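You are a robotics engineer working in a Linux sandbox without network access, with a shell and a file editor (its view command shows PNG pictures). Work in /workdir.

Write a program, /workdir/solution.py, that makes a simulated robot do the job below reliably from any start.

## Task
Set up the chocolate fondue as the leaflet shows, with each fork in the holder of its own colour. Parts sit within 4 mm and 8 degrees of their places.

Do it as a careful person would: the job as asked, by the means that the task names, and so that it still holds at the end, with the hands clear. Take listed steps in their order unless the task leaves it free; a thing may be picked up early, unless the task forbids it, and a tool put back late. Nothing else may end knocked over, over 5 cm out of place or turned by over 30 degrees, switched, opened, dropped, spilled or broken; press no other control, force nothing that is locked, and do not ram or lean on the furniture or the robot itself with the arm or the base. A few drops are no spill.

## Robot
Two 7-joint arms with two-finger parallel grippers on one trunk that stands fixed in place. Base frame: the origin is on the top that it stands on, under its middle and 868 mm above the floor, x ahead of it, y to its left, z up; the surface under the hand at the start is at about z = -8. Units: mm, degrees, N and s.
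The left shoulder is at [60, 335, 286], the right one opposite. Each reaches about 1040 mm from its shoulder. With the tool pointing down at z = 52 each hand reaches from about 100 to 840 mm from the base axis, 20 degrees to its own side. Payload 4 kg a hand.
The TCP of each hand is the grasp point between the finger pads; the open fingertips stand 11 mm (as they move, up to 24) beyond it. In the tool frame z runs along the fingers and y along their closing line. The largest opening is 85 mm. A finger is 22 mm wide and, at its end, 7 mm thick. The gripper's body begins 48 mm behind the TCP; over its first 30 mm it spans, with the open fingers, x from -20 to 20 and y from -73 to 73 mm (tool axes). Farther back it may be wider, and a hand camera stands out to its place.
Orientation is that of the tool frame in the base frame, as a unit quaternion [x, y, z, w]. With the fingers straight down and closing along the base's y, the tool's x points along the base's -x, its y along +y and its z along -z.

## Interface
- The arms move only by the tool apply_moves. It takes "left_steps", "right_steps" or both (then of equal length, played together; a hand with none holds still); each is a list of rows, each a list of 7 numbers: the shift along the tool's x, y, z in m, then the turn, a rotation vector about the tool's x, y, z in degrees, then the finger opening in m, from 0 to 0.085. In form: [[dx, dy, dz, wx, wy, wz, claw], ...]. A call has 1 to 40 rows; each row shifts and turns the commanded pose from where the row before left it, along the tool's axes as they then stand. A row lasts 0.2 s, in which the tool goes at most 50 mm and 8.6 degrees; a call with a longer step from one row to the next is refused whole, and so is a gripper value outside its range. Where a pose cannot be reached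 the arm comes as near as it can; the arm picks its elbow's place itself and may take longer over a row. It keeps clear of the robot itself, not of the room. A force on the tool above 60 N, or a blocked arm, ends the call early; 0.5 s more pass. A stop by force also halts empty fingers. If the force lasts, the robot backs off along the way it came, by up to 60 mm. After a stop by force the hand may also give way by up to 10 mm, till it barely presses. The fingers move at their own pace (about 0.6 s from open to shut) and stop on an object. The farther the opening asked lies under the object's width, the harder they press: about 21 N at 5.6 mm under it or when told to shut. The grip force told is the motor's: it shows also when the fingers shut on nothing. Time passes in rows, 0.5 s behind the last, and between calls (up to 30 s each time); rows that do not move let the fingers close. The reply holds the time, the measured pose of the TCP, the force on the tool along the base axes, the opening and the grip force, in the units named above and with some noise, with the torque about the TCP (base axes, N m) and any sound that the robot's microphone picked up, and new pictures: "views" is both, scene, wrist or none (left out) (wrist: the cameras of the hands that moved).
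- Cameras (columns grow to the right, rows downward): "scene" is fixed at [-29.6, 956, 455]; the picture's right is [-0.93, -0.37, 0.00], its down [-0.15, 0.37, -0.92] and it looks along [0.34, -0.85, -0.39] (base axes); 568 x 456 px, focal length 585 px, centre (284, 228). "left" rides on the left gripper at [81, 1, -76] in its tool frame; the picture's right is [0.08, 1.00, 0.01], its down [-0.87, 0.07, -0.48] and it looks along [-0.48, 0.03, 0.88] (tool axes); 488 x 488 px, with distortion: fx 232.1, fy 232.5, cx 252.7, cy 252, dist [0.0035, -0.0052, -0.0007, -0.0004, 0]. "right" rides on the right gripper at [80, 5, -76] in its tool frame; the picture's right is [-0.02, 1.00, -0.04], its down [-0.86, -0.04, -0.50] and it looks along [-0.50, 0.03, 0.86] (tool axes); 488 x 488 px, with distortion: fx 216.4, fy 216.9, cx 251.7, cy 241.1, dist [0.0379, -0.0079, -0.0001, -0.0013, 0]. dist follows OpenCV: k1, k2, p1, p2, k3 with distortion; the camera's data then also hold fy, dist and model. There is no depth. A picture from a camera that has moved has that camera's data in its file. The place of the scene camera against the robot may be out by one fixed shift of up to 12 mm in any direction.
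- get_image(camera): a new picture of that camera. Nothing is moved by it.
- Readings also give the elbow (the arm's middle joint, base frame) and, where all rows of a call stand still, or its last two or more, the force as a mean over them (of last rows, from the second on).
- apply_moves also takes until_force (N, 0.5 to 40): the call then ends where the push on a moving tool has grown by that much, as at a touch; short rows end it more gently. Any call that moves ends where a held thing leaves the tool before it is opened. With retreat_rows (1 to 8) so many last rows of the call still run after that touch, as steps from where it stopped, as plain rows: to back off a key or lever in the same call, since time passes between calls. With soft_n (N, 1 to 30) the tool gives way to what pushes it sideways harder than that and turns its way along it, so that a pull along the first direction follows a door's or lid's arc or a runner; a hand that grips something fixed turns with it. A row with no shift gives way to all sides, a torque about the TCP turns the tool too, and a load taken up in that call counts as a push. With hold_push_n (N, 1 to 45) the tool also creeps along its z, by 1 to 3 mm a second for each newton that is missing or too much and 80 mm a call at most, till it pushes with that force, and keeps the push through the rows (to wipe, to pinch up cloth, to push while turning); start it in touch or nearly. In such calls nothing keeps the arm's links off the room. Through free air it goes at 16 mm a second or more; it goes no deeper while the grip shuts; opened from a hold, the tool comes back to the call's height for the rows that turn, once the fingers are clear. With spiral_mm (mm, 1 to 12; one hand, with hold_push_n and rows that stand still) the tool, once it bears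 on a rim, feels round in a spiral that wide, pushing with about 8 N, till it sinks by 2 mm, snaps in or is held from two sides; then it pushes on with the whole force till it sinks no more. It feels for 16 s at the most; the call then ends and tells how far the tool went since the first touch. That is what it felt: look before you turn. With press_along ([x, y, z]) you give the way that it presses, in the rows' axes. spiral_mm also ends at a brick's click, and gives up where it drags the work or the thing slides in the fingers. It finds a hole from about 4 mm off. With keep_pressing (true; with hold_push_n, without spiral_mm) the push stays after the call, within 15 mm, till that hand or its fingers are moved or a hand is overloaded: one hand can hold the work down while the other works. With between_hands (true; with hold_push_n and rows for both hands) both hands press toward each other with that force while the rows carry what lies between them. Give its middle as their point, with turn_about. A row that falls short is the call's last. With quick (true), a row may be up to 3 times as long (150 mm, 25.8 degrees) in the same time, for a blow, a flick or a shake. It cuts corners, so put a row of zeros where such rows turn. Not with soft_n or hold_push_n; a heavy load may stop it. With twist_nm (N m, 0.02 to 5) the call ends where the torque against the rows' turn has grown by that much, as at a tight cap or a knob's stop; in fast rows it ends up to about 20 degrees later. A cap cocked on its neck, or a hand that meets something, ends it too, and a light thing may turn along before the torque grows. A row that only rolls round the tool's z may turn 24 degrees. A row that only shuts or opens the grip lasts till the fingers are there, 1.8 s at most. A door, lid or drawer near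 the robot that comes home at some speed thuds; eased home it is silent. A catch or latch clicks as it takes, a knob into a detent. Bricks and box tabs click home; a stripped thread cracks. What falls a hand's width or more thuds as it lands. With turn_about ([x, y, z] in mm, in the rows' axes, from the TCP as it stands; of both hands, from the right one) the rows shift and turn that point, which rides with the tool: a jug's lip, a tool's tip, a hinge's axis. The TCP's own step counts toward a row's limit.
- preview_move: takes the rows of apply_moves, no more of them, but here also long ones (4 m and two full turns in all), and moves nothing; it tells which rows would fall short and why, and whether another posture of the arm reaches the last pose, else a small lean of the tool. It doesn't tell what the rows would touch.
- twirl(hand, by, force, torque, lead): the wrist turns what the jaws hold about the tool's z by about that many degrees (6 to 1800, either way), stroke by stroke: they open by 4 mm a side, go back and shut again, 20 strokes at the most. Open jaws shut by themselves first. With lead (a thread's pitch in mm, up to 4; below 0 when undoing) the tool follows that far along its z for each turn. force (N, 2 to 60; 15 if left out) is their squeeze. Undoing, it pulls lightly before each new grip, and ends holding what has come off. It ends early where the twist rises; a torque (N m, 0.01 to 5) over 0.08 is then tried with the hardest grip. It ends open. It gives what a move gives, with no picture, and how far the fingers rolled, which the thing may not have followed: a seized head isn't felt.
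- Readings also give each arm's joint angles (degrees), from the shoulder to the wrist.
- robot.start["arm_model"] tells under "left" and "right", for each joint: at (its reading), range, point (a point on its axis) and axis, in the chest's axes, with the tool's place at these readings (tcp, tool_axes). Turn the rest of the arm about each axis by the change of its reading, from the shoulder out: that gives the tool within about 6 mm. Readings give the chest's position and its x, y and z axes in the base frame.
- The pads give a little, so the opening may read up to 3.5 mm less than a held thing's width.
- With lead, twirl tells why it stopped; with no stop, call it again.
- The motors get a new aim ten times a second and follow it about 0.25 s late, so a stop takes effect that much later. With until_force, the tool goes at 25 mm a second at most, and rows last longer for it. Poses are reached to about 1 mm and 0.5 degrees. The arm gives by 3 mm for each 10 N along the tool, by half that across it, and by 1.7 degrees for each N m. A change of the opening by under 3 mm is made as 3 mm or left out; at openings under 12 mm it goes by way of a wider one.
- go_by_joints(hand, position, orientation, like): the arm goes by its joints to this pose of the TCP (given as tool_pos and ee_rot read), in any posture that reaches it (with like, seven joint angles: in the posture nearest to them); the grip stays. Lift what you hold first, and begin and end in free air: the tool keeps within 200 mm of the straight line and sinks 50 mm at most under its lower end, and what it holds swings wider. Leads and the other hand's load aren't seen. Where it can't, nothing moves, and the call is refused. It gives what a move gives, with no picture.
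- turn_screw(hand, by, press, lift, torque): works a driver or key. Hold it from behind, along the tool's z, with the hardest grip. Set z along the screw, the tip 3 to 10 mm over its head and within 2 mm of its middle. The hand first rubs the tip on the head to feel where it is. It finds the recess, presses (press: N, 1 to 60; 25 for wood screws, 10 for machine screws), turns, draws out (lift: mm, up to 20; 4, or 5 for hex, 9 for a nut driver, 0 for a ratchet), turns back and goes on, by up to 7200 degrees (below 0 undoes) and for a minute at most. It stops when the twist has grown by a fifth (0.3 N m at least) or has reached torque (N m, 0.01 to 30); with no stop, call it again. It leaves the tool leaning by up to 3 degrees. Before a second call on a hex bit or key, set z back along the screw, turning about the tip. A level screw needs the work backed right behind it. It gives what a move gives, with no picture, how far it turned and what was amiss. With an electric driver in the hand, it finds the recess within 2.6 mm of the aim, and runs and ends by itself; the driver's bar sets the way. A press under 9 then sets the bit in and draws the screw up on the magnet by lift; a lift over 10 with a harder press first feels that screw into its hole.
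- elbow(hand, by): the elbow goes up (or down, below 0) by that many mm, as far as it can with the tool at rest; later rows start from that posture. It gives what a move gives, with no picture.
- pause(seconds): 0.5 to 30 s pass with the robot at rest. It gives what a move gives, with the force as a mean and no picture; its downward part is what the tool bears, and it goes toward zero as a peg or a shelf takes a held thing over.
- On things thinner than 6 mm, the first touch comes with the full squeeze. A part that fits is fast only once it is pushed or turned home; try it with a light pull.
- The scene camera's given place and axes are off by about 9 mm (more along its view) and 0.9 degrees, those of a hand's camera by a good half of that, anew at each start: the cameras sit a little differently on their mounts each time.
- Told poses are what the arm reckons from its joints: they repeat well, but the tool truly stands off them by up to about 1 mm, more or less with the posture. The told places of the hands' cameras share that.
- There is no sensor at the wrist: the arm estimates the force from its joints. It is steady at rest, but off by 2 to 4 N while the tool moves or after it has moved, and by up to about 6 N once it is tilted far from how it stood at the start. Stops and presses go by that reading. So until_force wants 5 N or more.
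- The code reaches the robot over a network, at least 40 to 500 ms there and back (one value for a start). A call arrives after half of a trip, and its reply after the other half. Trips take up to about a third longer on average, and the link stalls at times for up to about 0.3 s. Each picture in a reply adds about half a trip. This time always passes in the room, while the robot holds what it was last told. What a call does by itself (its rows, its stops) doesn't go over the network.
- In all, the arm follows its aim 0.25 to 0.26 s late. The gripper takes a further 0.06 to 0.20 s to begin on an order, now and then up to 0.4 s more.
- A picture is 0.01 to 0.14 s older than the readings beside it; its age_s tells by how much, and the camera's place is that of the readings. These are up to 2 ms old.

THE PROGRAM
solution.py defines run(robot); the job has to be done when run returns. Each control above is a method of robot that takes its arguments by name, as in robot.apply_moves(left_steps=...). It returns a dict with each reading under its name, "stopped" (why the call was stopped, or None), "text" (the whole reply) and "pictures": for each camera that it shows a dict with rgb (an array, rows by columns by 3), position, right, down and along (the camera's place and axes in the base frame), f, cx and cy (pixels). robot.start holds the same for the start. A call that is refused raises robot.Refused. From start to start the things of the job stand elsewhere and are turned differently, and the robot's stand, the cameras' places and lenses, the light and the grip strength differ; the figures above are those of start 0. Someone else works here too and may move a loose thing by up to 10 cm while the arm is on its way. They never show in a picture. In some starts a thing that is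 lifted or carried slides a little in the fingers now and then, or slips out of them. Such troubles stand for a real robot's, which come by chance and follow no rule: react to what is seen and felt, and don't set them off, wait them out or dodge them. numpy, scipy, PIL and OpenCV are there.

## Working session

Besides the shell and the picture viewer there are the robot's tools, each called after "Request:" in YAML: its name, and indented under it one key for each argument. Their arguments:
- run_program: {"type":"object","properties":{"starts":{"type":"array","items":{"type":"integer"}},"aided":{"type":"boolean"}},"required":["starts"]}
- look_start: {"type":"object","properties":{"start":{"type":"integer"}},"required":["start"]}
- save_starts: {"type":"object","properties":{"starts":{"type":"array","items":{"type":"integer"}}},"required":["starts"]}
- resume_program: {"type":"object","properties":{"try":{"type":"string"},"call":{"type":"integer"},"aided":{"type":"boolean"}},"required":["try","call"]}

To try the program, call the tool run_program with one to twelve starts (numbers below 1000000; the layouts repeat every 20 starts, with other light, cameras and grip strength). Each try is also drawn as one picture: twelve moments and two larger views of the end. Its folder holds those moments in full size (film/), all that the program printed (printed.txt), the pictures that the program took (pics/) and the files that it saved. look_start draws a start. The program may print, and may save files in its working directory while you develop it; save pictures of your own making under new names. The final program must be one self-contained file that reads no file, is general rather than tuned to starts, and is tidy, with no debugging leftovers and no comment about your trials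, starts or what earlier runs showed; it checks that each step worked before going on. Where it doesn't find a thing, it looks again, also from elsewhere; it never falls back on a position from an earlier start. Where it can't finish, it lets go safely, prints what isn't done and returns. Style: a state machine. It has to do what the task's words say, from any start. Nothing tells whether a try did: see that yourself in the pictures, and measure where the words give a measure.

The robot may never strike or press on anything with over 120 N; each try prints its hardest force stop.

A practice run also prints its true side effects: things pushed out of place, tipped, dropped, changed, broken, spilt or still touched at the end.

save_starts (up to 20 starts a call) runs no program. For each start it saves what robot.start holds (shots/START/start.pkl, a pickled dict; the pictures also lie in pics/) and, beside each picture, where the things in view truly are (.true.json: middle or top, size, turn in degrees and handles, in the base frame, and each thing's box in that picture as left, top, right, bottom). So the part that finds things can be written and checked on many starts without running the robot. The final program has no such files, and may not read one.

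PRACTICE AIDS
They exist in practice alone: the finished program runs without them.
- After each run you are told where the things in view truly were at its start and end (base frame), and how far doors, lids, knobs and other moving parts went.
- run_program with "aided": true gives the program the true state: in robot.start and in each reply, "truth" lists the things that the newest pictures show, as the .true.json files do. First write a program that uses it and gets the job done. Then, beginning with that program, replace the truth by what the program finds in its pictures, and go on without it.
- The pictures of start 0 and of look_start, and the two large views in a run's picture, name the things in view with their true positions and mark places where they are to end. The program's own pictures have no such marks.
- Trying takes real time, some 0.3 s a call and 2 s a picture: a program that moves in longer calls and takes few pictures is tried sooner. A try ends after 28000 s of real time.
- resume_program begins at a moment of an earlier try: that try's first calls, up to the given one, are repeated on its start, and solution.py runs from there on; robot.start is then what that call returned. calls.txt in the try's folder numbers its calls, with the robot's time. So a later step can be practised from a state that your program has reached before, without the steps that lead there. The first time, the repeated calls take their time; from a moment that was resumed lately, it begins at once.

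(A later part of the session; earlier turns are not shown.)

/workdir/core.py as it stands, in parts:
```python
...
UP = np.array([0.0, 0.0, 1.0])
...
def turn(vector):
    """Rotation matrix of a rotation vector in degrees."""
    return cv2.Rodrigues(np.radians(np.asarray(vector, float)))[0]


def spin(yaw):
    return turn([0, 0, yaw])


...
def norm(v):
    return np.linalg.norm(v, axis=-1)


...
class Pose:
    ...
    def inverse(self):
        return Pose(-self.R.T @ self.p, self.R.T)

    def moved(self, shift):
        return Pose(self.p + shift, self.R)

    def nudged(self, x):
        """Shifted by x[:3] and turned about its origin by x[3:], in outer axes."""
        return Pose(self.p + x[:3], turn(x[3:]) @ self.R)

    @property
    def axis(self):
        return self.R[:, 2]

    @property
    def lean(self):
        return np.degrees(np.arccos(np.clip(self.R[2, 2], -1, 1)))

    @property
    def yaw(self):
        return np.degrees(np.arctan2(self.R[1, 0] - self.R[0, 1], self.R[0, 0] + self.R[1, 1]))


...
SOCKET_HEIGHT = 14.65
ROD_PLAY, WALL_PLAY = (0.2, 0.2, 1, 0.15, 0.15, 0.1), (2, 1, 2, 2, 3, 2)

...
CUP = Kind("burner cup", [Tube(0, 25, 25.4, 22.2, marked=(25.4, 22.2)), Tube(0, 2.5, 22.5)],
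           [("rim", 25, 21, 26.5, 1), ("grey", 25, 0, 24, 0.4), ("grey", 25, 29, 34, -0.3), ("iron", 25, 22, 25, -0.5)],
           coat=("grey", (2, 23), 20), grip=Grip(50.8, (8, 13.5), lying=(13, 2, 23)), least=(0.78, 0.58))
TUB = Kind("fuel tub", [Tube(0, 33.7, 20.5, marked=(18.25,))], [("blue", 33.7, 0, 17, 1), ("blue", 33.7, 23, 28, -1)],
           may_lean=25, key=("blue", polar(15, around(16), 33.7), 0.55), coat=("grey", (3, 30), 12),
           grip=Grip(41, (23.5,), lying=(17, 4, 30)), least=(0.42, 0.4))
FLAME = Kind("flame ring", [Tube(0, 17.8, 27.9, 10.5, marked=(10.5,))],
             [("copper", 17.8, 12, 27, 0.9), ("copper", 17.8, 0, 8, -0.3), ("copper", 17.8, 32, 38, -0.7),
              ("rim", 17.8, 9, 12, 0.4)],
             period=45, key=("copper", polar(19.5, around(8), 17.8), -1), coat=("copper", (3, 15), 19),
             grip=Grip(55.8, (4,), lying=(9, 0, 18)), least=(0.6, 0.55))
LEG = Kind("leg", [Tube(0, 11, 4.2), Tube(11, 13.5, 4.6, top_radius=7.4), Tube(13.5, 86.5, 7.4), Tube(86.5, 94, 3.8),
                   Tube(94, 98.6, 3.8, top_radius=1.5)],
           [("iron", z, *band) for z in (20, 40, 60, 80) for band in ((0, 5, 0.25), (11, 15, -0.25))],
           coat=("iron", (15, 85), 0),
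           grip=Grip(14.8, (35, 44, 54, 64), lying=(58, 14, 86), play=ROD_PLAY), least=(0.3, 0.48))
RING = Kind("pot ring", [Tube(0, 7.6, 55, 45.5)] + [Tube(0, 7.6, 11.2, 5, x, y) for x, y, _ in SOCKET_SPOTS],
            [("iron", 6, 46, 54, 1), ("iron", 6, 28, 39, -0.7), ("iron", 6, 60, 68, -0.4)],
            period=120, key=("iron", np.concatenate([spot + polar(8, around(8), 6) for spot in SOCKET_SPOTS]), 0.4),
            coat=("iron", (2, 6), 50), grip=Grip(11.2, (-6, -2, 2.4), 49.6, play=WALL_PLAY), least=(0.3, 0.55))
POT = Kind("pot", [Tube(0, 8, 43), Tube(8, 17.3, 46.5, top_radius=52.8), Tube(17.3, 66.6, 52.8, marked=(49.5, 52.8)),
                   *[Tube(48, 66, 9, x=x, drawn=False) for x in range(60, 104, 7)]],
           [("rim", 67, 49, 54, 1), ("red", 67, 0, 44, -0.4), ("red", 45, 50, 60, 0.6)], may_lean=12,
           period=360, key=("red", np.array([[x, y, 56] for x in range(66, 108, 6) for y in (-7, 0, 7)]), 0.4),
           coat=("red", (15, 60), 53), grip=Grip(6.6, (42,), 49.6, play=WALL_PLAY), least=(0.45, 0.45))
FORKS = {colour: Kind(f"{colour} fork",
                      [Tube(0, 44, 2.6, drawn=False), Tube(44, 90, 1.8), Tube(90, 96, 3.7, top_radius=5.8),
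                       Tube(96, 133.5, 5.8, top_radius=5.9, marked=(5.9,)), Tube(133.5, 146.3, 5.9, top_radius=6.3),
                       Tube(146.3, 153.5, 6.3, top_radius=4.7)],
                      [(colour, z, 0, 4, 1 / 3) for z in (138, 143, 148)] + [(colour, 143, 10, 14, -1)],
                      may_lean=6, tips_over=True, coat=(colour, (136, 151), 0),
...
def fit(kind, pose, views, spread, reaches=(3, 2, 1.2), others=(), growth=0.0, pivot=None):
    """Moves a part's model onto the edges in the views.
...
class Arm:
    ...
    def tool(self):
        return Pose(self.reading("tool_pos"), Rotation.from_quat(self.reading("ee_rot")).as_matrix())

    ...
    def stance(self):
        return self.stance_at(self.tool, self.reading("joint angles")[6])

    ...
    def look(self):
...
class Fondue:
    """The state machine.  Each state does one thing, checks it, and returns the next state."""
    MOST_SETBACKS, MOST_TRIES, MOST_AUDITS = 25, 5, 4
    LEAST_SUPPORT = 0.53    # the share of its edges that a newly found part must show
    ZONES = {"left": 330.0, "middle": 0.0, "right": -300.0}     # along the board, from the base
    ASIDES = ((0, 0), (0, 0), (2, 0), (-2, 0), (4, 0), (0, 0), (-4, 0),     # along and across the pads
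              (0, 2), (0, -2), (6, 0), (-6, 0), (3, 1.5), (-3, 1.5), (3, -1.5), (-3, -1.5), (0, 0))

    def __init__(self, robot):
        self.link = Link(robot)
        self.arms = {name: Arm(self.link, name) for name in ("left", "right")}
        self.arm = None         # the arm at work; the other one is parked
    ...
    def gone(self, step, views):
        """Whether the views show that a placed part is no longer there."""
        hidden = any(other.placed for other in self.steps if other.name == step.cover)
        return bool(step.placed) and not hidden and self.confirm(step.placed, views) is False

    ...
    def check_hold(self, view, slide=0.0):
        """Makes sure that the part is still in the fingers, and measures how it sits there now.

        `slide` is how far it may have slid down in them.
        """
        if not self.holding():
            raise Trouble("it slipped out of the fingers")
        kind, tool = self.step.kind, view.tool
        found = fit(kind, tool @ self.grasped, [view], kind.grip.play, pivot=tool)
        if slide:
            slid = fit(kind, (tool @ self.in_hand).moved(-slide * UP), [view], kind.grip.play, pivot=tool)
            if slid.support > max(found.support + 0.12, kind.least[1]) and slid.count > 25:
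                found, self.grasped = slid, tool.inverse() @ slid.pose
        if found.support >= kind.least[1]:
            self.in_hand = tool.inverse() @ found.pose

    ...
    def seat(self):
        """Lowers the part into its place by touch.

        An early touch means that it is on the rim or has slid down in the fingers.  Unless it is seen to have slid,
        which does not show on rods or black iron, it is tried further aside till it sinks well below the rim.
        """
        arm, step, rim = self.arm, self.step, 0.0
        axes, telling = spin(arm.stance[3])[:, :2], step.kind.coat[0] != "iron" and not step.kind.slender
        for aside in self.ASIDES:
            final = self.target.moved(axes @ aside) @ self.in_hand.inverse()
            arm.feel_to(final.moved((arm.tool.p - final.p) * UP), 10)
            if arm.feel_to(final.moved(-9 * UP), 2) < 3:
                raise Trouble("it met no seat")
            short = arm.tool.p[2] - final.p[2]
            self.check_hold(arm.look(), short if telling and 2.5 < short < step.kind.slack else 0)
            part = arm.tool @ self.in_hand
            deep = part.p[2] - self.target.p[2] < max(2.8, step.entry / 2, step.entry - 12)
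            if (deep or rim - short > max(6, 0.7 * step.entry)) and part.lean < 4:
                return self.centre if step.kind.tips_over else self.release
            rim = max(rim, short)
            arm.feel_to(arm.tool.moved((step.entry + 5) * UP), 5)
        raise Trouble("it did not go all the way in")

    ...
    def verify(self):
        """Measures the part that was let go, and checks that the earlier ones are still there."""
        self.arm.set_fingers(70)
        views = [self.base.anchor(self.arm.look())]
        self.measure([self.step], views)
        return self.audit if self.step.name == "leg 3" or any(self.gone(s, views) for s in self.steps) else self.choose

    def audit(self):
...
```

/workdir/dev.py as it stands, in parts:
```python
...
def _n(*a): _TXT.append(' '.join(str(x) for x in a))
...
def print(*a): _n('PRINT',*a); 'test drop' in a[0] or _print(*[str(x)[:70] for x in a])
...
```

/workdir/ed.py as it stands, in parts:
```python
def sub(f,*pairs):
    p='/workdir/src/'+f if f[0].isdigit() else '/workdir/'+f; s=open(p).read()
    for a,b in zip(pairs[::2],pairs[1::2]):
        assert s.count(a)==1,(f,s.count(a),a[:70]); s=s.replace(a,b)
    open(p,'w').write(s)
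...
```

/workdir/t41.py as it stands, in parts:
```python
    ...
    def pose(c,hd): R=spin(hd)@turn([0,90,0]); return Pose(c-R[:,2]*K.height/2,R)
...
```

View /tmp/a.png

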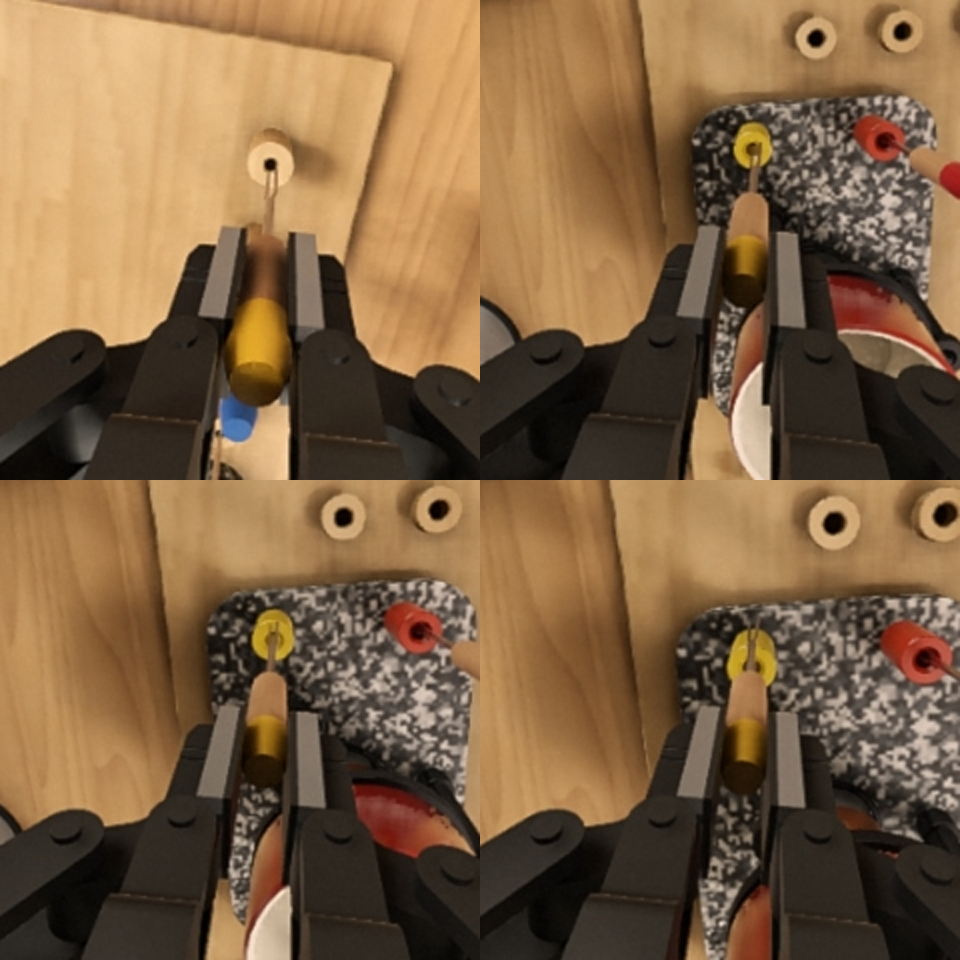

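```bash
cd /workdir && cp -r src src_v8 && cat exp5.py && cat src/60_plan.py && grep -n "height / 2" src/*.py
```

```text
# take parts higher up and slanted, while the program believes the planned grasp
_grasp0=Fondue.grasp
def _grasp(self):
    rng=_ST['rng']; nm=self.step.kind.name; most={'leg':35,'burner cup':12,'flame ring':9,'fuel tub':5,'pot':16}.get(nm,35 if 'fork' in nm else 0)
    if self.step.name in _ST['done'] or not most: return _grasp0(self)
    _ST['done'].add(self.step.name); nominal=self.plan.held; d=rng.uniform(.45,1)*most; a=rng.uniform(-2,2)*(most==35)
    tip=Pose(np.array([0,0,22.])); off=nominal.moved(d*UP)@tip@Pose(np.zeros(3),turn([0,a,0]))@tip.inverse(); _n('FAKE SLIDE',round(d),round(a,1))
    self.plan.held=off
    try: out=_grasp0(self)
    finally: self.plan.held=nominal
    self.in_hand=self.grasped=self.grasped@off@nominal.inverse(); return out
Fondue.grasp=_grasp
_run=run
def run(robot):
    _ST['rng']=np.random.default_rng(int(np.sum(robot.start['pictures']['scene']['rgb'][:50]))); _ST['done']=set(); _run(robot)
# ---------------------------------------------------------------- planning

RELEASE_PLAY = 12.0


def hand_points(gap):
    """Points on the hand in tool axes: (the pads, the rest of the fingers, the body)."""
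    fingers = finger_bodies(gap)
    return np.concatenate(fingers[:2]), np.concatenate(fingers[2:]), np.concatenate(PALM + BEHIND_PALM)


class Terrain:
    """The height of everything on the table, as maps that are grown by several margins."""
    CORNER, CELL, SHAPE = np.array([-50.0, -750.0]), 1.5, (520, 1000)
    MARGINS = (1.5, 3, 6, 9, 15, 24)

    def __init__(self, ground, items):
        self.ground, heights = ground, ground.copy()
        for item in items:
            points = item.surface()
            np.maximum.at(heights, self.cells(points), points[:, 2])
        self.maps, done = [], 0
        for margin in self.MARGINS:
            size = 2 * round((margin - done) / self.CELL) + 1
            heights = cv2.dilate(heights, cv2.getStructuringElement(cv2.MORPH_ELLIPSE, (size, size)))
            self.maps.append(heights + margin)
            done = margin

    @classmethod
    def cells(cls, points):
        index = np.clip(np.round((points[..., :2] - cls.CORNER) / cls.CELL).astype(int), 0, np.array(cls.SHAPE) - 1)
        return index[..., 0], index[..., 1]

    @classmethod
    def points(cls):
        index = np.stack(np.indices(cls.SHAPE), -1)
        return np.concatenate([cls.CORNER + cls.CELL * index, 0 * index[..., :1]], -1)

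    def clearance(self, points):
        """The widest of the margins that the points keep from everything beside and below them."""
        cells, kept = self.cells(points), 0.0
        for margin, heights in zip(self.MARGINS, self.maps):
            if (points[:, 2] < heights[cells]).any():
                break
            kept = margin
        return kept

    def lift_needed(self, points):
        """How much higher the points must be to keep the widest margin."""
        return float((self.maps[-1][self.cells(points)] - points[:, 2]).max())


def standing_grasps(kind):
    """Ways to hold a part that is about upright: (cost, the tool's pose in the part's axes)."""
    grip = kind.grip
    for yaw in around(48):
        wall = grip.offset * frame(yaw)[:, 1]
        if any((t.x or t.y) and norm(wall[:2] - (t.x, t.y)) < t.radius + 22 for t in kind.tubes):
            continue
        for tilt in range(-40, 41, 5):
            R, aside = frame(yaw, tilt), np.clip(0.25 * tilt, -7, 7)
            for rank, tip in enumerate(grip.tips):
                touch = wall + (tip + (PAD_HALF_WIDTH - abs(aside)) * np.sin(np.radians(abs(tilt)))) * UP
                yield 2 * rank, Pose(touch - R @ [aside, 0, tip_reach(grip.width)], R)


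def lying_grasps(kind):
    """Ways to hold a fallen part with the corners of the pads, which reach a little beyond its axis."""
    grip = kind.grip
    if not grip.lying:
        return
    best, lowest, highest = grip.lying
    reaches = {min(11, grip.width / 2 + d) for d in (5, -2, -3.2)}
    for yaw, tilt in product(around(12 if kind.slender else 24), range(-170, 181, 10)):
        R, a = frame(yaw, tilt), np.radians(tilt)
        for height, beyond in product(np.arange(lowest, highest + 1, 3.6), reaches):
            inset = beyond / (abs(np.sin(a)) + abs(np.cos(a)))
            touch = [np.copysign(PAD_HALF_WIDTH - inset, -np.sin(2 * a)), 0, tip_reach(grip.width) - inset]
            yield abs(height - best) / 10 + 40 / beyond, Pose(height * UP - R @ touch, R)


def strain(arm, tool):
    """A cost that is zero where the arm reaches straight down with ease, and endless where it does not reach."""
    _, tilt, roll = angles(tool.R)
    if abs(tilt) > 62 or abs(roll) > 30:
        return np.inf
    lifted = tool.moved(min(80 + tool.p[2], 330 - tool.p[2]) * UP)
    ease = min(arm.ease(tool), arm.ease(tool.moved(70 * UP)), max(arm.ease(lifted) + 5, 2))
    slant = 0.003 * tilt ** 2 + 0.005 * max(tilt, 0) ** 2 + 0.01 * roll ** 2
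    return np.inf if ease < 2 else slant + 0.02 * max(0, 22 - ease) ** 2


def crowding(terrain, tool, hand):
    """A cost for the hand's nearness to things, endless where it would touch them."""
    pads, fingers, body = (terrain.clearance(tool(points)) for points in hand)
    return 12 / pads + 30 / fingers + 60 / body if pads and fingers >= 3 and body >= 3 else np.inf


def distrust(tool, failed):
    """A cost for each tool pose like this one that did not work."""
    return sum(8 for other in failed if norm(rotvec(other.R.T @ tool.R)) < 25)


@dataclass
class Plan:
    """How one arm takes an item to its place."""
    cost: float
    arm: Arm
    item: Item
    held: Pose      # the tool, in the part's axes
    opening: float
    place: Pose     # where the part is to end


def resting_places(arms, terrain, base, kind, lean):
    """Free poses on the board for a part that stands upright, lies along the board or is upside down.

    Unless it is upright, a hand must have room to take it there at a slant, from over its top end.
    """
    body, hand = Item(kind, Pose(np.zeros(3))).surface(5), hand_points(kind.grip.width + 24)
    slants = [frame(base.pose.yaw + yaw, tilt) for yaw in (0, 180) for tilt in (-50, 50)]
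    raised = kind.grip.width / 2 if lean == 90 else kind.height / 2
    for x, y, side in product(range(-405, 406, 30), range(-80, 121, 33), {lean, -lean % 360}):
        R = base.pose.R @ turn([0, side, 0])
        middle = base.pose(np.array([x, y, -SLAB_THICKNESS]) * base.size) + raised * UP
        pose = Pose(middle - kind.height / 2 * R[:, 2], R)
        tools = [Pose(pose(kind.grip.lying[0] * UP) + 9 * UP - 20 * slant[:, 2], slant)
                 for slant in slants if slant[:2, 2] @ pose.axis[:2] < 0.1]
        if terrain.clearance(pose(body) + 10 * UP) >= 9 and (not lean or any(
                strain(arm, tool) + crowding(terrain, tool, hand) < 45 for tool, arm in product(tools, arms))):
            yield pose


def best_place(arm, terrain, held, targets, hand):
    """Of the part's poses that will do, the best for a tool at `held` in the part's axes: (cost, pose)."""
    best = np.inf, None
    for cost, k in sorted((strain(arm, target @ held), k) for k, target in enumerate(targets)):
        if cost >= best[0]:
            break
        cost += crowding(terrain, (targets[k] @ held).moved(6 * UP), hand)
        if cost < best[0]:
            best = cost, targets[k]
    return best


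def plan_grasps(arm, item, terrain, targets, failed):
    """Some cheap and different ways to pick the item up and to set it down at one of the targets."""
    grip, options = item.kind.grip, []
    shut_pads = hand_points(grip.width)[0]
    for cost, held in (standing_grasps if item.pose.lean < 45 else lying_grasps)(item.kind):
        pick = item.pose @ held
        cost += strain(arm, pick)
        if cost < np.inf and terrain.clearance(pick(shut_pads) + UP):
            cost += distrust(pick, failed)
            options += [(cost + extra, held, min(grip.width + spare, 85))
                        for spare, extra in ((24, 0), (13, 3), (7, 14))]
    hands = {opening: hand_points(opening) for opening in {o[2] for o in options}}
    picks = [(cost + crowding(terrain, item.pose @ held, hands[opening]), held, opening)
             for cost, held, opening in options]
    plans, releasing = [], hand_points(grip.width + RELEASE_PLAY)
    for cost, held, opening in sorted(picks, key=first):
        if cost == np.inf or len(plans) == 12:
            break
        if all(norm(rotvec(plan.held.R.T @ held.R)) > 12 for plan in plans):
            more, target = best_place(arm, terrain, held, targets, releasing)
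            if target:
                plans.append(Plan(cost + more, arm, item, held, opening, target))
    return plans


def plan_shoves(arm, item, terrain, floor, failed):
    """Ways to push an item into the open with the shut fingers, but not below the floor: (cost, arm, tool, shift)."""
    hand, body = hand_points(0), item.surface(4) - item.middle
    core = item.pose(item.pose.inverse()(item.surface(4)) * (0.4, 0.4, 1))
    hold = core[(core - item.pose.p) @ item.pose.axis >= min(item.kind.grip.lying, default=0)]
    heading = np.degrees(np.arctan2(item.pose.axis[1], item.pose.axis[0]))
    floor = min(floor, terrain.ground[Terrain.cells(item.middle)]) - 1
    for angle, distance in product(heading + around(8), (25, 50, 90)):
        way, side = polar(1, angle), polar(1, angle + 90)
        path = np.outer(np.linspace(0, distance, 7), way)
        if not all(terrain.clearance(core + shift + 3 * UP) for shift in path[1:]) \
                or terrain.ground[Terrain.cells(item.middle + path[-1])] < floor:
            continue
        hemmed = np.mean(terrain.maps[-2][Terrain.cells(hold + path[-1])] - Terrain.MARGINS[-2] > hold[:, 2])
        strip = body[np.abs(body @ side) < 11]
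        rear = strip[strip @ way < (strip @ way).min() + 3].mean(0)
        for yaw, tilt, aside in product(angle + around(4), (0, -25, 25), (0, -5, 5)):
            R = frame(yaw, tilt)
            tool = Pose(item.middle + rear - 17 * way + aside * side - 3 * UP - R @ (tip_reach(0) * UP), R)
            tool = tool.moved(PAD_HALF_WIDTH * np.sin(np.radians(abs(tilt))) * UP)
            cost = strain(arm, tool) + 100 * hemmed + 0.1 * distance + abs(aside) + 4 * distrust(tool, failed)
            if cost < np.inf:
                yield cost + max(crowding(terrain, tool.moved(shift), hand) for shift in path), arm, tool, path[-1]


def route(arm, terrain, start, goal, body, floor):
    """Stances that take the tool up, across and down to the goal, with all of `body` above the floor."""
    def crossing(via):
        flat = [np.r_[s[:2], 0, s[3:]] for s in (start, via, goal)]
        level = max(max(terrain.lift_needed(points), floor - points[:, 2].min())
                    for points in (pose(body) for pose in [pose_of(flat[0])] + sweep(flat, 25)))
        stances = [np.r_[s[:2], max(s[2], level), s[3:]] for s in (start, via, goal)]
        ease = min((arm.ease(pose) for pose in sweep(stances, 25)), default=90)
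        return 30 * max(0, 8 - ease), level + 0.3 * (via[0] - middle[0]), stances

    middle = (start + goal) / 2
    ways = [crossing(middle)]
    if ways[0][0] > 0:
        ways += [crossing(np.r_[middle[:3] + (ahead, 0, 0), start[3:] + share * (goal[3:] - start[3:])])
                 for ahead in (0, 50, 110) for share in (0, 0.5, 1)]
    return min(ways, key=lambda way: way[0] + way[1])[2] + [goal]
src/35_kit.py:148:        return self.pose(self.kind.height / 2 * UP)
src/42_tumbled.py:16:        middle = kind.height / 2 * UP
src/42_tumbled.py:62:               - (dice.uniform(*z, (tries, 1)) - kind.height / 2) * axes
src/42_tumbled.py:65:    reach = max(kind.height / 2, kind.tubes[0].radius)
src/42_tumbled.py:78:        found.append(Pose(middles[k] - kind.height / 2 * axes[k], pointing(axes[k])))
src/42_tumbled.py:92:            middle, axis = found.pose([kind.height / 2 * UP]), found.pose.axis[None]
src/60_plan.py:122:    raised = kind.grip.width / 2 if lean == 90 else kind.height / 2
src/60_plan.py:126:        pose = Pose(middle - kind.height / 2 * R[:, 2], R)
src/80_task.py:219:        in_reach = (z > terrain.ground[cells]) & (z < terrain.maps[-1][cells] + kind.height / 2 + kind.radius)
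src/80_task.py:256:        half_way = step.kind.height / 2 * UP
```

```bash
cd /workdir && python3 - <<'P'
from ed import *
sub('35_kit.py','''    @property
    def slender(self):''','''    @property
    def middle(self):
        """The middle of its extent, a handle included."""
        ends = [t.x + side * t.radius for t in self.tubes for side in (-1, 1)]
        return np.array([min(ends) + max(ends), 0, self.height]) / 2

    @property
    def slender(self):''',
'return self.pose(self.kind.height / 2 * UP)','return self.pose(self.kind.middle)',
'ROD_PLAY, WALL_PLAY = (0.2, 0.2, 1, 0.15, 0.15, 0.1), (2, 1, 2, 2, 3, 2)',
'ROD_PLAY, WALL_PLAY, SLIDE_PLAY = (0.2, 0.2, 1, 0.15, 0.15, 0.1), (2, 1, 2, 2, 3, 2), (1.5, 0.3, 1, 0.4, 3, 0.1)')
sub('80_task.py','''        half_way = step.kind.height / 2 * UP
        middle_off = norm(off(half_way) - step.spot - half_way) if step.tries < self.MOST_TRIES else 0
''','''        middle = step.kind.middle
        middle_off = norm(off(middle) - step.spot - middle) if step.tries < self.MOST_TRIES else 0
''',
'''            slid = fit(kind, (tool @ self.in_hand).moved(-slide * UP), [view], kind.grip.play, pivot=tool)
            if slid.support > max(found.support + 0.12, kind.least[1]) and slid.count > 25:
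''','''            play, least = np.maximum(kind.grip.play, SLIDE_PLAY), 0.7 if kind.slender else kind.least[1]
            slid = fit(kind, (tool @ self.in_hand).moved(-slide * UP), [view], play, pivot=tool)
            if slid.support > max(found.support + 0.12, least) and slid.count > 25:
''',
'''which does not show on rods or black iron, it is tried further aside till it sinks well below the rim.
        """
        arm, step, rim = self.arm, self.step, 0.0
        axes, telling = spin(arm.stance[3])[:, :2], step.kind.coat[0] != "iron" and not step.kind.slender
''','''which does not show on black iron, it is tried further aside till it sinks well below the rim.
        """
        arm, step, rim = self.arm, self.step, -np.inf
        axes, telling = spin(arm.stance[3])[:, :2], step.kind.coat[0] != "iron"
''',
'''            short = arm.tool.p[2] - final.p[2]
            self.check_hold(arm.look(), short if telling and 2.5 < short < step.kind.slack else 0)
''','''            level = arm.tool.p[2]
            slide = level - final.p[2] - (step.entry if step.kind.slender else 0)
            self.check_hold(arm.look(), slide if telling and 2.5 < slide < step.kind.slack else 0)
''',
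'if (deep or rim - short > max','if (deep or rim - level > max',
'rim = max(rim, short)','rim = max(rim, level)',
'''        return self.audit if self.step.name == "leg 3" or any(self.gone(s, views) for s in self.steps) else self.choose
''','''        in_doubt = any(self.gone(step, views) for step in self.steps)
        return self.audit if in_doubt or self.step.name in self.AUDITED else self.choose
''',
'''    LEAST_SUPPORT = 0.53 ''','''    AUDITED = ("leg 3", POT.name)       # the steps after which the whole is looked at from several sides
    LEAST_SUPPORT = 0.53 ''')
P
cat > exp8.py <<'P'
# forks taken higher up and slanted; pot first set down turned
_grasp0=Fondue.grasp
def _grasp(self):
    rng=_ST['rng']; nm=self.step.kind.name
    if self.step.name in _ST['done'] or 'fork' not in nm or self.step not in self.steps: return _grasp0(self)
    _ST['done'].add(self.step.name); nominal=self.plan.held; d=min(rng.uniform(6,40),156-nominal.p[2]); a=rng.choice([-1,1])*rng.uniform(.4,1)*min(3.5,1+d/10)
    tip=Pose(np.array([0,0,22.])); off=nominal.moved(d*UP)@tip@Pose(np.zeros(3),turn([0,a,0]))@tip.inverse(); _n('FAKE SLIDE',round(d),round(a,1))
    self.plan.held=off
    try: out=_grasp0(self)
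    finally: self.plan.held=nominal
    self.in_hand=self.grasped=self.grasped@off@nominal.inverse(); return out
Fondue.grasp=_grasp
_carry0=Fondue.carry
def _carry(self):
    out=_carry0(self)
    if self.step.name=='pot' and not self.step.tries: self.target=self.target@Pose(np.zeros(3),spin(_ST['rng'].choice([-7.5,7.5]))); _n('FAKE TURN')
    return out
Fondue.carry=_carry
_run=run
def run(robot):
    _ST['rng']=np.random.default_rng(int(np.sum(robot.start['pictures']['scene']['rgb'][:50]))); _ST['done']=set(); _run(robot)
P
./build.sh dev.py exp8.py; awk 'length>120' core.py; python3 -c "
from core import *
for k in (CUP,TUB,FLAME,LEG,RING,POT,FORKS['red']): print(k.name,k.middle.round(2))"
```

```text
burner cup [ 0.   0.  12.5]
fuel tub [ 0.    0.   16.85]
flame ring [0.  0.  8.9]
leg [ 0.   0.  49.3]
pot ring [-0.   0.   3.8]
pot [29.1  0.  33.3]
red fork [ 0.    0.   76.75]
```

Request:
run_program:
  starts: [0,2,5,7,10,15,18,19]
  aided: true

```text
start 0: the program ran to its end; ended at 1085 s after 444 calls; force stops 0; side effects: none; picture: runs/032_start0/film.png
truly, at the start (base frame, mm): burner cup middle [225.0, 268.0, 16.0], turned 160.0 degrees; fuel paste tub middle [269.0, 489.0, 20.0], turned 49.0 degrees; flame ring middle [203.0, 465.0, 13.0], turned -59.0 degrees; iron leg middle [261.0, 240.0, 53.0], turned -100.0 degrees; iron leg middle [313.0, 238.0, 53.0], turned -110.0 degrees; iron leg middle [378.0, 233.0, 53.0], turned -121.0 degrees; pot ring middle [318.0, 389.0, 19.0], turned 20.0 degrees; chocolate pot middle [452.0, -234.0, 37.0], turned 86.0 degrees; green dipping fork middle [241.0, -126.0, 80.0], turned 170.0 degrees; red dipping fork middle [244.0, -185.0, 80.0], turned -87.0 degrees; nutcracker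 lever middle [639.0, 396.0, 211.0], turned to -0.0 degrees (shut 0.0, open 62.0); citrus press lever middle [630.0, 646.0, 332.0], turned to -0.0 degrees (shut 0.0, open 65.0); granite base middle [283.0, 75.0, 32.0], turned -87.0 degrees; leaflet middle [586.0, 79.0, 124.0], turned -89.0 degrees; fondue board middle [303.0, 76.0, 17.0], turned -87.0 degrees; orange half middle [338.0, 599.0, 22.0], turned 93.0 degrees
truly, at the end (base frame, mm): burner cup middle [283.0, 76.0, 34.0], turned 149.0 degrees; flame ring middle [284.0, 75.0, 56.0], turned 3.0 degrees; iron leg middle [345.0, 78.0, 71.0], turned -127.0 degrees; iron leg middle [249.0, 126.0, 71.0], turned -107.0 degrees; iron leg middle [256.0, 20.0, 71.0], turned -117.0 degrees; pot ring middle [279.0, 66.0, 112.0], turned 155.0 degrees; chocolate pot middle [286.0, 48.0, 136.0], turned -83.0 degrees; green dipping fork middle [248.0, -40.0, 98.0], turned 53.0 degrees; red dipping fork middle [318.0, 190.0, 98.0], turned 53.0 degrees; blue dipping fork middle [332.0, -34.0, 98.0], turned 179.0 degrees; yellow dipping fork middle [234.0, 184.0, 98.0], turned 127.0 degrees; juice glass middle [217.0, 682.0, 33.0], turned 93.0 degrees
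truly, parts that move: nutcracker lever turns from 0 (shut) to 62 (open) degrees: -0 at the start, -0 to -0 on the way, -0 at the end; citrus press lever turns from 0 (shut) to 65 (open) degrees: -0 at the start, -0 to -0 on the way, -0 at the end; oat flaker crank turns from 0 (shut) to 360 (open) degrees: 0 at the start, 0 to 0 on the way, 0 at the end
flame ring: it slipped out of the fingers
The fondue is set up.

start 2: the program ran to its end; ended at 1156 s after 490 calls; force stops 0; side effects: none; picture: runs/032_start2/film.png
truly, at the start (base frame, mm): burner cup middle [217.0, 314.0, 15.0], turned -118.0 degrees; fuel paste tub middle [254.0, 547.0, 19.0], turned 75.0 degrees; flame ring middle [225.0, 437.0, 12.0], turned -139.0 degrees; iron leg middle [268.0, 307.0, 51.0], turned 104.0 degrees; iron leg middle [339.0, 324.0, 51.0], turned -35.0 degrees; iron leg middle [375.0, 297.0, 51.0], turned 120.0 degrees; pot ring middle [347.0, 422.0, 18.0], turned -86.0 degrees; chocolate pot middle [397.0, -228.0, 36.0], turned 64.0 degrees; green dipping fork middle [256.0, -76.0, 78.0], turned -86.0 degrees; red dipping fork middle [260.0, -135.0, 78.0], turned -86.0 degrees; blue dipping fork middle [264.0, -193.0, 78.0], turned -86.0 degrees; yellow dipping fork middle [269.0, -252.0, 78.0], turned -86.0 degrees; granite base middle [296.0, 124.0, 31.0], turned -86.0 degrees; leaflet middle [579.0, 85.0, 123.0], turned -88.0 degrees; fondue board middle [315.0, 125.0, 16.0], turned -86.0 degrees; nutcracker lever middle [649.0, 450.0, 216.0], turned to -0.0 degrees (shut 0.0, open 62.0)
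truly, at the end (base frame, mm): burner cup middle [295.0, 124.0, 33.0], turned -101.0 degrees; fuel paste tub middle [296.0, 124.0, 41.0], turned -146.0 degrees; flame ring middle [297.0, 124.0, 55.0], turned 139.0 degrees; iron leg middle [261.0, 174.0, 69.0], turned 124.0 degrees; iron leg middle [356.0, 128.0, 69.0], turned -75.0 degrees; iron leg middle [269.0, 69.0, 69.0], turned 51.0 degrees; pot ring middle [291.0, 132.0, 110.0], turned 34.0 degrees; chocolate pot middle [300.0, 98.0, 133.0], turned -83.0 degrees; green dipping fork middle [262.0, 10.0, 96.0], turned 151.0 degrees; red dipping fork middle [326.0, 234.0, 96.0], turned 41.0 degrees; blue dipping fork middle [340.0, 19.0, 96.0], turned 177.0 degrees; yellow dipping fork middle [251.0, 228.0, 96.0], turned 142.0 degrees; orange half middle [332.0, 806.0, 21.0], turned 94.0 degrees
truly, parts that move: nutcracker lever turns from 0 (shut) to 62 (open) degrees: -0 at the start, -0 to -0 on the way, -0 at the end; citrus press lever turns from 0 (shut) to 65 (open) degrees: -0 at the start, -0 to -0 on the way, -0 at the end; nut mill crank turns from 0 (shut) to 360 (open) degrees: 0 at the start, 0 to 0 on the way, 0 at the end; oat flaker crank turns from 0 (shut) to 360 (open) degrees: 0 at the start, 0 to 0 on the way, 0 at the end
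The fondue is set up.

start 5: the program ran to its end; ended at 1371 s after 492 calls; force stops 0; side effects: none; picture: runs/032_start5/film.png
truly, at the start (base frame, mm): burner cup middle [251.0, 148.0, 14.0], turned 70.0 degrees; fuel paste tub middle [318.0, 362.0, 18.0], turned 116.0 degrees; flame ring middle [247.0, 299.0, 11.0], turned 31.0 degrees; iron leg middle [321.0, 154.0, 49.0], turned -142.0 degrees; iron leg middle [369.0, 132.0, 49.0], turned 76.0 degrees; iron leg middle [394.0, 118.0, 49.0], turned 79.0 degrees; pot ring middle [394.0, 247.0, 17.0], turned -96.0 degrees; chocolate pot middle [302.0, -430.0, 34.0], turned -47.0 degrees; green dipping fork middle [226.0, -208.0, 75.0], turned -96.0 degrees; red dipping fork middle [220.0, -264.0, 75.0], turned -96.0 degrees; blue dipping fork middle [215.0, -320.0, 75.0], turned -96.0 degrees; yellow dipping fork middle [209.0, -377.0, 75.0], turned -96.0 degrees; granite base middle [296.0, -26.0, 29.0], turned -96.0 degrees; fondue board middle [315.0, -28.0, 15.0], turned -96.0 degrees; leaflet middle [600.0, -60.0, 123.0], turned -108.0 degrees; nutcracker lever middle [693.0, 235.0, 192.0], turned to -0.0 degrees (shut 0.0, open 62.0)
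truly, at the end (base frame, mm): iron leg middle [262.0, -74.0, 66.0], turned 122.0 degrees; iron leg middle [354.0, -32.0, 66.0], turned -95.0 degrees; iron leg middle [272.0, 27.0, 66.0], turned 103.0 degrees; pot ring middle [293.0, -19.0, 105.0], turned 24.0 degrees; chocolate pot middle [293.0, -51.0, 128.0], turned -96.0 degrees; green dipping fork middle [250.0, -130.0, 92.0], turned 1.0 degrees; red dipping fork middle [347.0, 75.0, 92.0], turned -134.0 degrees; blue dipping fork middle [324.0, -135.0, 92.0], turned -147.0 degrees; yellow dipping fork middle [268.0, 84.0, 92.0], turned 106.0 degrees; oat flaker crank middle [659.0, -555.0, 88.0], turned to 0.0 degrees (shut 0.0, open 360.0)
truly, parts that move: nutcracker lever turns from 0 (shut) to 62 (open) degrees: -0 at the start, -0 to -0 on the way, -0 at the end; citrus press lever turns from 0 (shut) to 65 (open) degrees: -0 at the start, -0 to -0 on the way, -0 at the end; oat flaker crank turns from 0 (shut) to 360 (open) degrees: 0 at the start, 0 to 0 on the way, 0 at the end
The fondue is set up.

start 7: the program ran to its end; ended at 1055 s after 478 calls; force stops 0; side effects: none; picture: runs/032_start7/film.png
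truly, at the start (base frame, mm): burner cup middle [237.0, 287.0, 18.0], turned 79.0 degrees; fuel paste tub middle [235.0, 357.0, 22.0], turned -71.0 degrees; flame ring middle [232.0, 463.0, 14.0], turned -88.0 degrees; iron leg middle [304.0, 262.0, 53.0], turned 15.0 degrees; iron leg middle [332.0, 257.0, 53.0], turned -1.0 degrees; iron leg middle [423.0, 238.0, 53.0], turned 8.0 degrees; pot ring middle [372.0, 383.0, 21.0], turned -90.0 degrees; chocolate pot middle [377.0, -202.0, 38.0], turned 106.0 degrees; green dipping fork middle [243.0, -100.0, 80.0], turned 48.0 degrees; red dipping fork middle [244.0, -158.0, 80.0], turned -90.0 degrees; blue dipping fork middle [243.0, -217.0, 80.0], turned -90.0 degrees; yellow dipping fork middle [243.0, -275.0, 80.0], turned -90.0 degrees; nutcracker lever middle [676.0, 390.0, 220.0], turned to -0.0 degrees (shut 0.0, open 62.0); citrus press lever middle [680.0, 640.0, 328.0], turned to -0.0 degrees (shut 0.0, open 65.0); leaflet middle [572.0, 24.0, 126.0], turned -90.0 degrees; granite base middle [298.0, 93.0, 33.0], turned -90.0 degrees
truly, at the end (base frame, mm): burner cup middle [299.0, 93.0, 35.0], turned -11.0 degrees; fuel paste tub middle [299.0, 93.0, 43.0], turned -57.0 degrees; flame ring middle [299.0, 93.0, 57.0], turned 180.0 degrees; iron leg middle [359.0, 93.0, 71.0], turned 30.0 degrees; iron leg middle [269.0, 145.0, 71.0], turned 14.0 degrees; iron leg middle [268.0, 42.0, 71.0], turned -143.0 degrees; pot ring middle [294.0, 101.0, 112.0], turned 28.0 degrees; chocolate pot middle [298.0, 68.0, 134.0], turned -92.0 degrees; green dipping fork middle [256.0, -16.0, 98.0], turned 120.0 degrees; red dipping fork middle [337.0, 198.0, 98.0], turned 35.0 degrees; blue dipping fork middle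 [339.0, -16.0, 98.0], turned -76.0 degrees; yellow dipping fork middle [258.0, 202.0, 98.0], turned 119.0 degrees; juice glass middle [272.0, 703.0, 39.0], turned 90.0 degrees
truly, parts that move: nutcracker lever turns from 0 (shut) to 62 (open) degrees: -0 at the start, -0 to -0 on the way, -0 at the end; citrus press lever turns from 0 (shut) to 65 (open) degrees: -0 at the start, -0 to -0 on the way, -0 at the end; oat flaker crank turns from 0 (shut) to 360 (open) degrees: 0 at the start, 0 to 0 on the way, 0 at the end
The burner cup may have moved.
The fondue is set up.

start 10: the program ran to its end; ended at 1263 s after 572 calls; force stops 0; side effects: none; picture: runs/032_start10/film.png
truly, at the start (base frame, mm): burner cup middle [246.0, 383.0, 20.0], turned 88.0 degrees; fuel paste tub middle [216.0, 232.0, 24.0], turned 128.0 degrees; flame ring middle [197.0, 164.0, 16.0], turned 12.0 degrees; iron leg middle [258.0, 162.0, 56.0], turned 83.0 degrees; iron leg middle [292.0, 135.0, 56.0], turned -123.0 degrees; iron leg middle [377.0, 129.0, 56.0], turned -52.0 degrees; pot ring middle [313.0, 274.0, 23.0], turned -85.0 degrees; chocolate pot middle [345.0, -383.0, 40.0], turned -134.0 degrees; green dipping fork middle [230.0, -229.0, 83.0], turned -85.0 degrees; red dipping fork middle [235.0, -288.0, 83.0], turned -85.0 degrees; blue dipping fork middle [240.0, -347.0, 83.0], turned -85.0 degrees; yellow dipping fork middle [246.0, -406.0, 83.0], turned -85.0 degrees; nutcracker lever middle [612.0, 305.0, 217.0], turned to -0.0 degrees (shut 0.0, open 62.0); citrus press lever middle [596.0, 554.0, 340.0], turned to -0.0 degrees (shut 0.0, open 65.0); orange half middle [304.0, 494.0, 26.0], turned 95.0 degrees; citrus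 press middle [555.0, 551.0, 96.0], turned -85.0 degrees
truly, at the end (base frame, mm): iron leg middle [327.0, -21.0, 74.0], turned 104.0 degrees; iron leg middle [231.0, 23.0, 74.0], turned -103.0 degrees; iron leg middle [241.0, -83.0, 74.0], turned 163.0 degrees; pot ring middle [275.0, -26.0, 115.0], turned -85.0 degrees; chocolate pot middle [268.0, -53.0, 138.0], turned -83.0 degrees; green dipping fork middle [239.0, -139.0, 101.0], turned -94.0 degrees; red dipping fork middle [297.0, 89.0, 101.0], turned -63.0 degrees; blue dipping fork middle [313.0, -131.0, 101.0], turned -156.0 degrees; yellow dipping fork middle [215.0, 81.0, 101.0], turned -75.0 degrees; raclette pan middle [177.0, 779.0, 6.0], turned 5.0 degrees; raclette pan middle [80.0, 771.0, 6.0], turned 5.0 degrees; raclette pan middle [275.0, 788.0, 6.0], turned 5.0 degrees; orange half middle [289.0, 662.0, 26.0], turned 95.0 degrees
truly, parts that move: nutcracker lever turns from 0 (shut) to 62 (open) degrees: -0 at the start, -0 to -0 on the way, -0 at the end; citrus press lever turns from 0 (shut) to 65 (open) degrees: -0 at the start, -0 to -0 on the way, -0 at the end; oat flaker crank turns from 0 (shut) to 360 (open) degrees: 0 at the start, 0 to 0 on the way, 0 at the end
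The leg may have moved.
The fondue is set up.

start 15: the program ran to its end; ended at 1152 s after 523 calls; force stops 0; side effects: none; picture: runs/032_start15/film.png
truly, at the start (base frame, mm): burner cup middle [203.0, 257.0, 17.0], turned -64.0 degrees; fuel paste tub middle [206.0, 338.0, 20.0], turned -8.0 degrees; flame ring middle [201.0, 467.0, 13.0], turned -36.0 degrees; iron leg middle [281.0, 227.0, 51.0], turned 41.0 degrees; iron leg middle [313.0, 244.0, 51.0], turned 143.0 degrees; iron leg middle [405.0, 239.0, 51.0], turned -124.0 degrees; pot ring middle [324.0, 385.0, 19.0], turned 83.0 degrees; chocolate pot middle [424.0, -264.0, 36.0], turned 79.0 degrees; green dipping fork middle [256.0, -109.0, 77.0], turned -85.0 degrees; red dipping fork middle [261.0, -165.0, 77.0], turned -85.0 degrees; blue dipping fork middle [266.0, -221.0, 77.0], turned -85.0 degrees; yellow dipping fork middle [271.0, -276.0, 77.0], turned -85.0 degrees; nutcracker lever middle [628.0, 414.0, 191.0], turned to -0.0 degrees (shut 0.0, open 62.0); citrus press lever middle [616.0, 664.0, 335.0], turned to -0.0 degrees (shut 0.0, open 65.0); orange half middle [326.0, 603.0, 24.0], turned 95.0 degrees; leaflet middle [561.0, 114.0, 126.0], turned -87.0 degrees
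truly, at the end (base frame, mm): iron leg middle [348.0, 87.0, 68.0], turned 1.0 degrees; iron leg middle [257.0, 128.0, 68.0], turned 148.0 degrees; iron leg middle [266.0, 29.0, 68.0], turned 91.0 degrees; pot ring middle [288.0, 74.0, 107.0], turned 155.0 degrees; chocolate pot middle [293.0, 57.0, 129.0], turned -85.0 degrees; green dipping fork middle [266.0, -26.0, 94.0], turned -137.0 degrees; red dipping fork middle [315.0, 187.0, 94.0], turned -152.0 degrees; blue dipping fork middle [334.0, -18.0, 94.0], turned 138.0 degrees; yellow dipping fork middle [243.0, 179.0, 94.0], turned 85.0 degrees; orange half middle [318.0, 686.0, 24.0], turned 95.0 degrees; juice glass middle [195.0, 582.0, 37.0], turned 107.0 degrees
truly, parts that move: nutcracker lever turns from 0 (shut) to 62 (open) degrees: -0 at the start, -0 to -0 on the way, -0 at the end; citrus press lever turns from 0 (shut) to 65 (open) degrees: -0 at the start, -0 to -0 on the way, -0 at the end; oat flaker crank turns from 0 (shut) to 360 (open) degrees: 0 at the start, 0 to 0 on the way, 0 at the end
The fondue is set up.

start 18: the program ran to its end; ended at 1473 s after 590 calls; force stops 0; side effects: none; picture: runs/032_start18/film.png
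truly, at the start (base frame, mm): burner cup middle [247.0, 353.0, 20.0], turned 79.0 degrees; fuel paste tub middle [213.0, 265.0, 24.0], turned -165.0 degrees; flame ring middle [209.0, 183.0, 16.0], turned 65.0 degrees; iron leg middle [279.0, 136.0, 55.0], turned 70.0 degrees; iron leg middle [325.0, 156.0, 55.0], turned 33.0 degrees; iron leg middle [392.0, 160.0, 55.0], turned 13.0 degrees; pot ring middle [345.0, 256.0, 23.0], turned -90.0 degrees; chocolate pot middle [207.0, -487.0, 35.0], turned -173.0 degrees; green dipping fork middle [225.0, -225.0, 82.0], turned -90.0 degrees; red dipping fork middle [225.0, -282.0, 82.0], turned -90.0 degrees; blue dipping fork middle [226.0, -340.0, 82.0], turned -90.0 degrees; yellow dipping fork middle [226.0, -398.0, 82.0], turned -90.0 degrees; leaflet middle [538.0, -50.0, 128.0], turned -89.0 degrees; citrus press lever middle [652.0, 521.0, 342.0], turned to -0.0 degrees (shut 0.0, open 65.0); nutcracker lever middle [644.0, 271.0, 205.0], turned to -0.0 degrees (shut 0.0, open 62.0); nut mill crank middle [691.0, -138.0, 93.0], turned to 0.0 degrees (shut 0.0, open 360.0)
truly, at the end (base frame, mm): iron leg middle [246.0, 20.0, 73.0], turned 86.0 degrees; iron leg middle [336.0, -32.0, 73.0], turned 29.0 degrees; pot ring middle [272.0, -24.0, 113.0], turned 30.0 degrees; chocolate pot middle [277.0, -58.0, 136.0], turned -89.0 degrees; green dipping fork middle [241.0, -140.0, 99.0], turned -138.0 degrees; red dipping fork middle [315.0, 78.0, 99.0], turned -74.0 degrees; blue dipping fork middle [317.0, -137.0, 99.0], turned -104.0 degrees; yellow dipping fork middle [235.0, 77.0, 99.0], turned 106.0 degrees; raclette pan middle [154.0, 778.0, 7.0], turned 0.0 degrees; raclette pan middle [252.0, 779.0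, 7.0], turned 0.0 degrees
truly, parts that move: citrus press lever turns from 0 (shut) to 65 (open) degrees: -0 at the start, -0 to -0 on the way, -0 at the end; nutcracker lever turns from 0 (shut) to 62 (open) degrees: -0 at the start, -0 to -0 on the way, -0 at the end; nut mill crank turns from 0 (shut) to 360 (open) degrees: 0 at the start, 0 to 0 on the way, 0 at the end; linen drawer slides from 0 (shut) to 361 (open) mm: 0 at the start, 0 to 0 on the way, 0 at the end; fondue fork drawer slides from 0 (shut) to 361 (open) mm: 0 at the start, 0 to 0 on the way, 0 at the end; oat flaker crank turns from 0 (shut) to 360 (open) degrees: 0 at the start, 0 to 0 on the way, 0 at the end
fuel tub: it slipped out of the fingers
The fondue is set up.

start 19: the program ran to its end; ended at 1197 s after 517 calls; force stops 0; side effects: none; picture: runs/032_start19/film.png
truly, at the start (base frame, mm): burner cup middle [187.0, 449.0, 19.0], turned 27.0 degrees; fuel paste tub middle [186.0, 225.0, 23.0], turned -123.0 degrees; flame ring middle [282.0, 468.0, 15.0], turned 31.0 degrees; iron leg middle [244.0, 223.0, 56.0], turned -163.0 degrees; iron leg middle [291.0, 220.0, 56.0], turned -171.0 degrees; iron leg middle [390.0, 223.0, 56.0], turned 24.0 degrees; pot ring middle [299.0, 350.0, 22.0], turned 83.0 degrees; chocolate pot middle [368.0, -216.0, 40.0], turned 129.0 degrees; green dipping fork middle [245.0, -151.0, 83.0], turned -84.0 degrees; red dipping fork middle [252.0, -210.0, 83.0], turned -84.0 degrees; blue dipping fork middle [259.0, -269.0, 83.0], turned -84.0 degrees; yellow dipping fork middle [265.0, -328.0, 83.0], turned -84.0 degrees; citrus press lever middle [589.0, 641.0, 323.0], turned to -0.0 degrees (shut 0.0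, open 65.0); nutcracker lever middle [608.0, 392.0, 190.0], turned to -0.0 degrees (shut 0.0, open 62.0); leaflet middle [565.0, 48.0, 127.0], turned -81.0 degrees; granite base middle [277.0, 52.0, 35.0], turned -84.0 degrees
truly, at the end (base frame, mm): burner cup middle [277.0, 52.0, 37.0], turned 79.0 degrees; flame ring middle [277.0, 52.0, 59.0], turned -83.0 degrees; iron leg middle [338.0, 59.0, 73.0], turned 158.0 degrees; pot ring middle [274.0, 45.0, 115.0], turned 157.0 degrees; chocolate pot middle [277.0, 26.0, 138.0], turned -91.0 degrees; green dipping fork middle [245.0, -151.0, 83.0], turned -84.0 degrees; red dipping fork middle [252.0, -210.0, 83.0], turned -84.0 degrees; blue dipping fork middle [259.0, -269.0, 83.0], turned -84.0 degrees; yellow dipping fork middle [265.0, -328.0, 83.0], turned -84.0 degrees; juice glass middle [178.0, 654.0, 40.0], turned 96.0 degrees; raclette pan middle [169.0, 856.0, 5.0], turned 6.0 degrees; orange half middle [284.0, 740.0, 26.0], turned 96.0 degrees; raclette pan middle [72.0, 845.0, 5.0], turned 6.0 degrees; raclette pan middle [266.0, 867.0, 5.0], turned 6.0 degrees; orange half middle [293.0, 657.0, 26.0], turned 96.0 degrees
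truly, parts that move: citrus press lever turns from 0 (shut) to 65 (open) degrees: -0 at the start, -0 to -0 on the way, -0 at the end; nutcracker lever turns from 0 (shut) to 62 (open) degrees: -0 at the start, -0 to -0 on the way, -0 at the end; nut mill crank turns from 0 (shut) to 360 (open) degrees: 0 at the start, 0 to 0 on the way, 0 at the end; oat flaker crank turns from 0 (shut) to 360 (open) degrees: 0 at the start, 0 to 0 on the way, 0 at the end
pot ring: neither hand could get hold of it
pot ring: not found
Not done: pot ring, pot, red fork, yellow fork, green fork, blue fork
```

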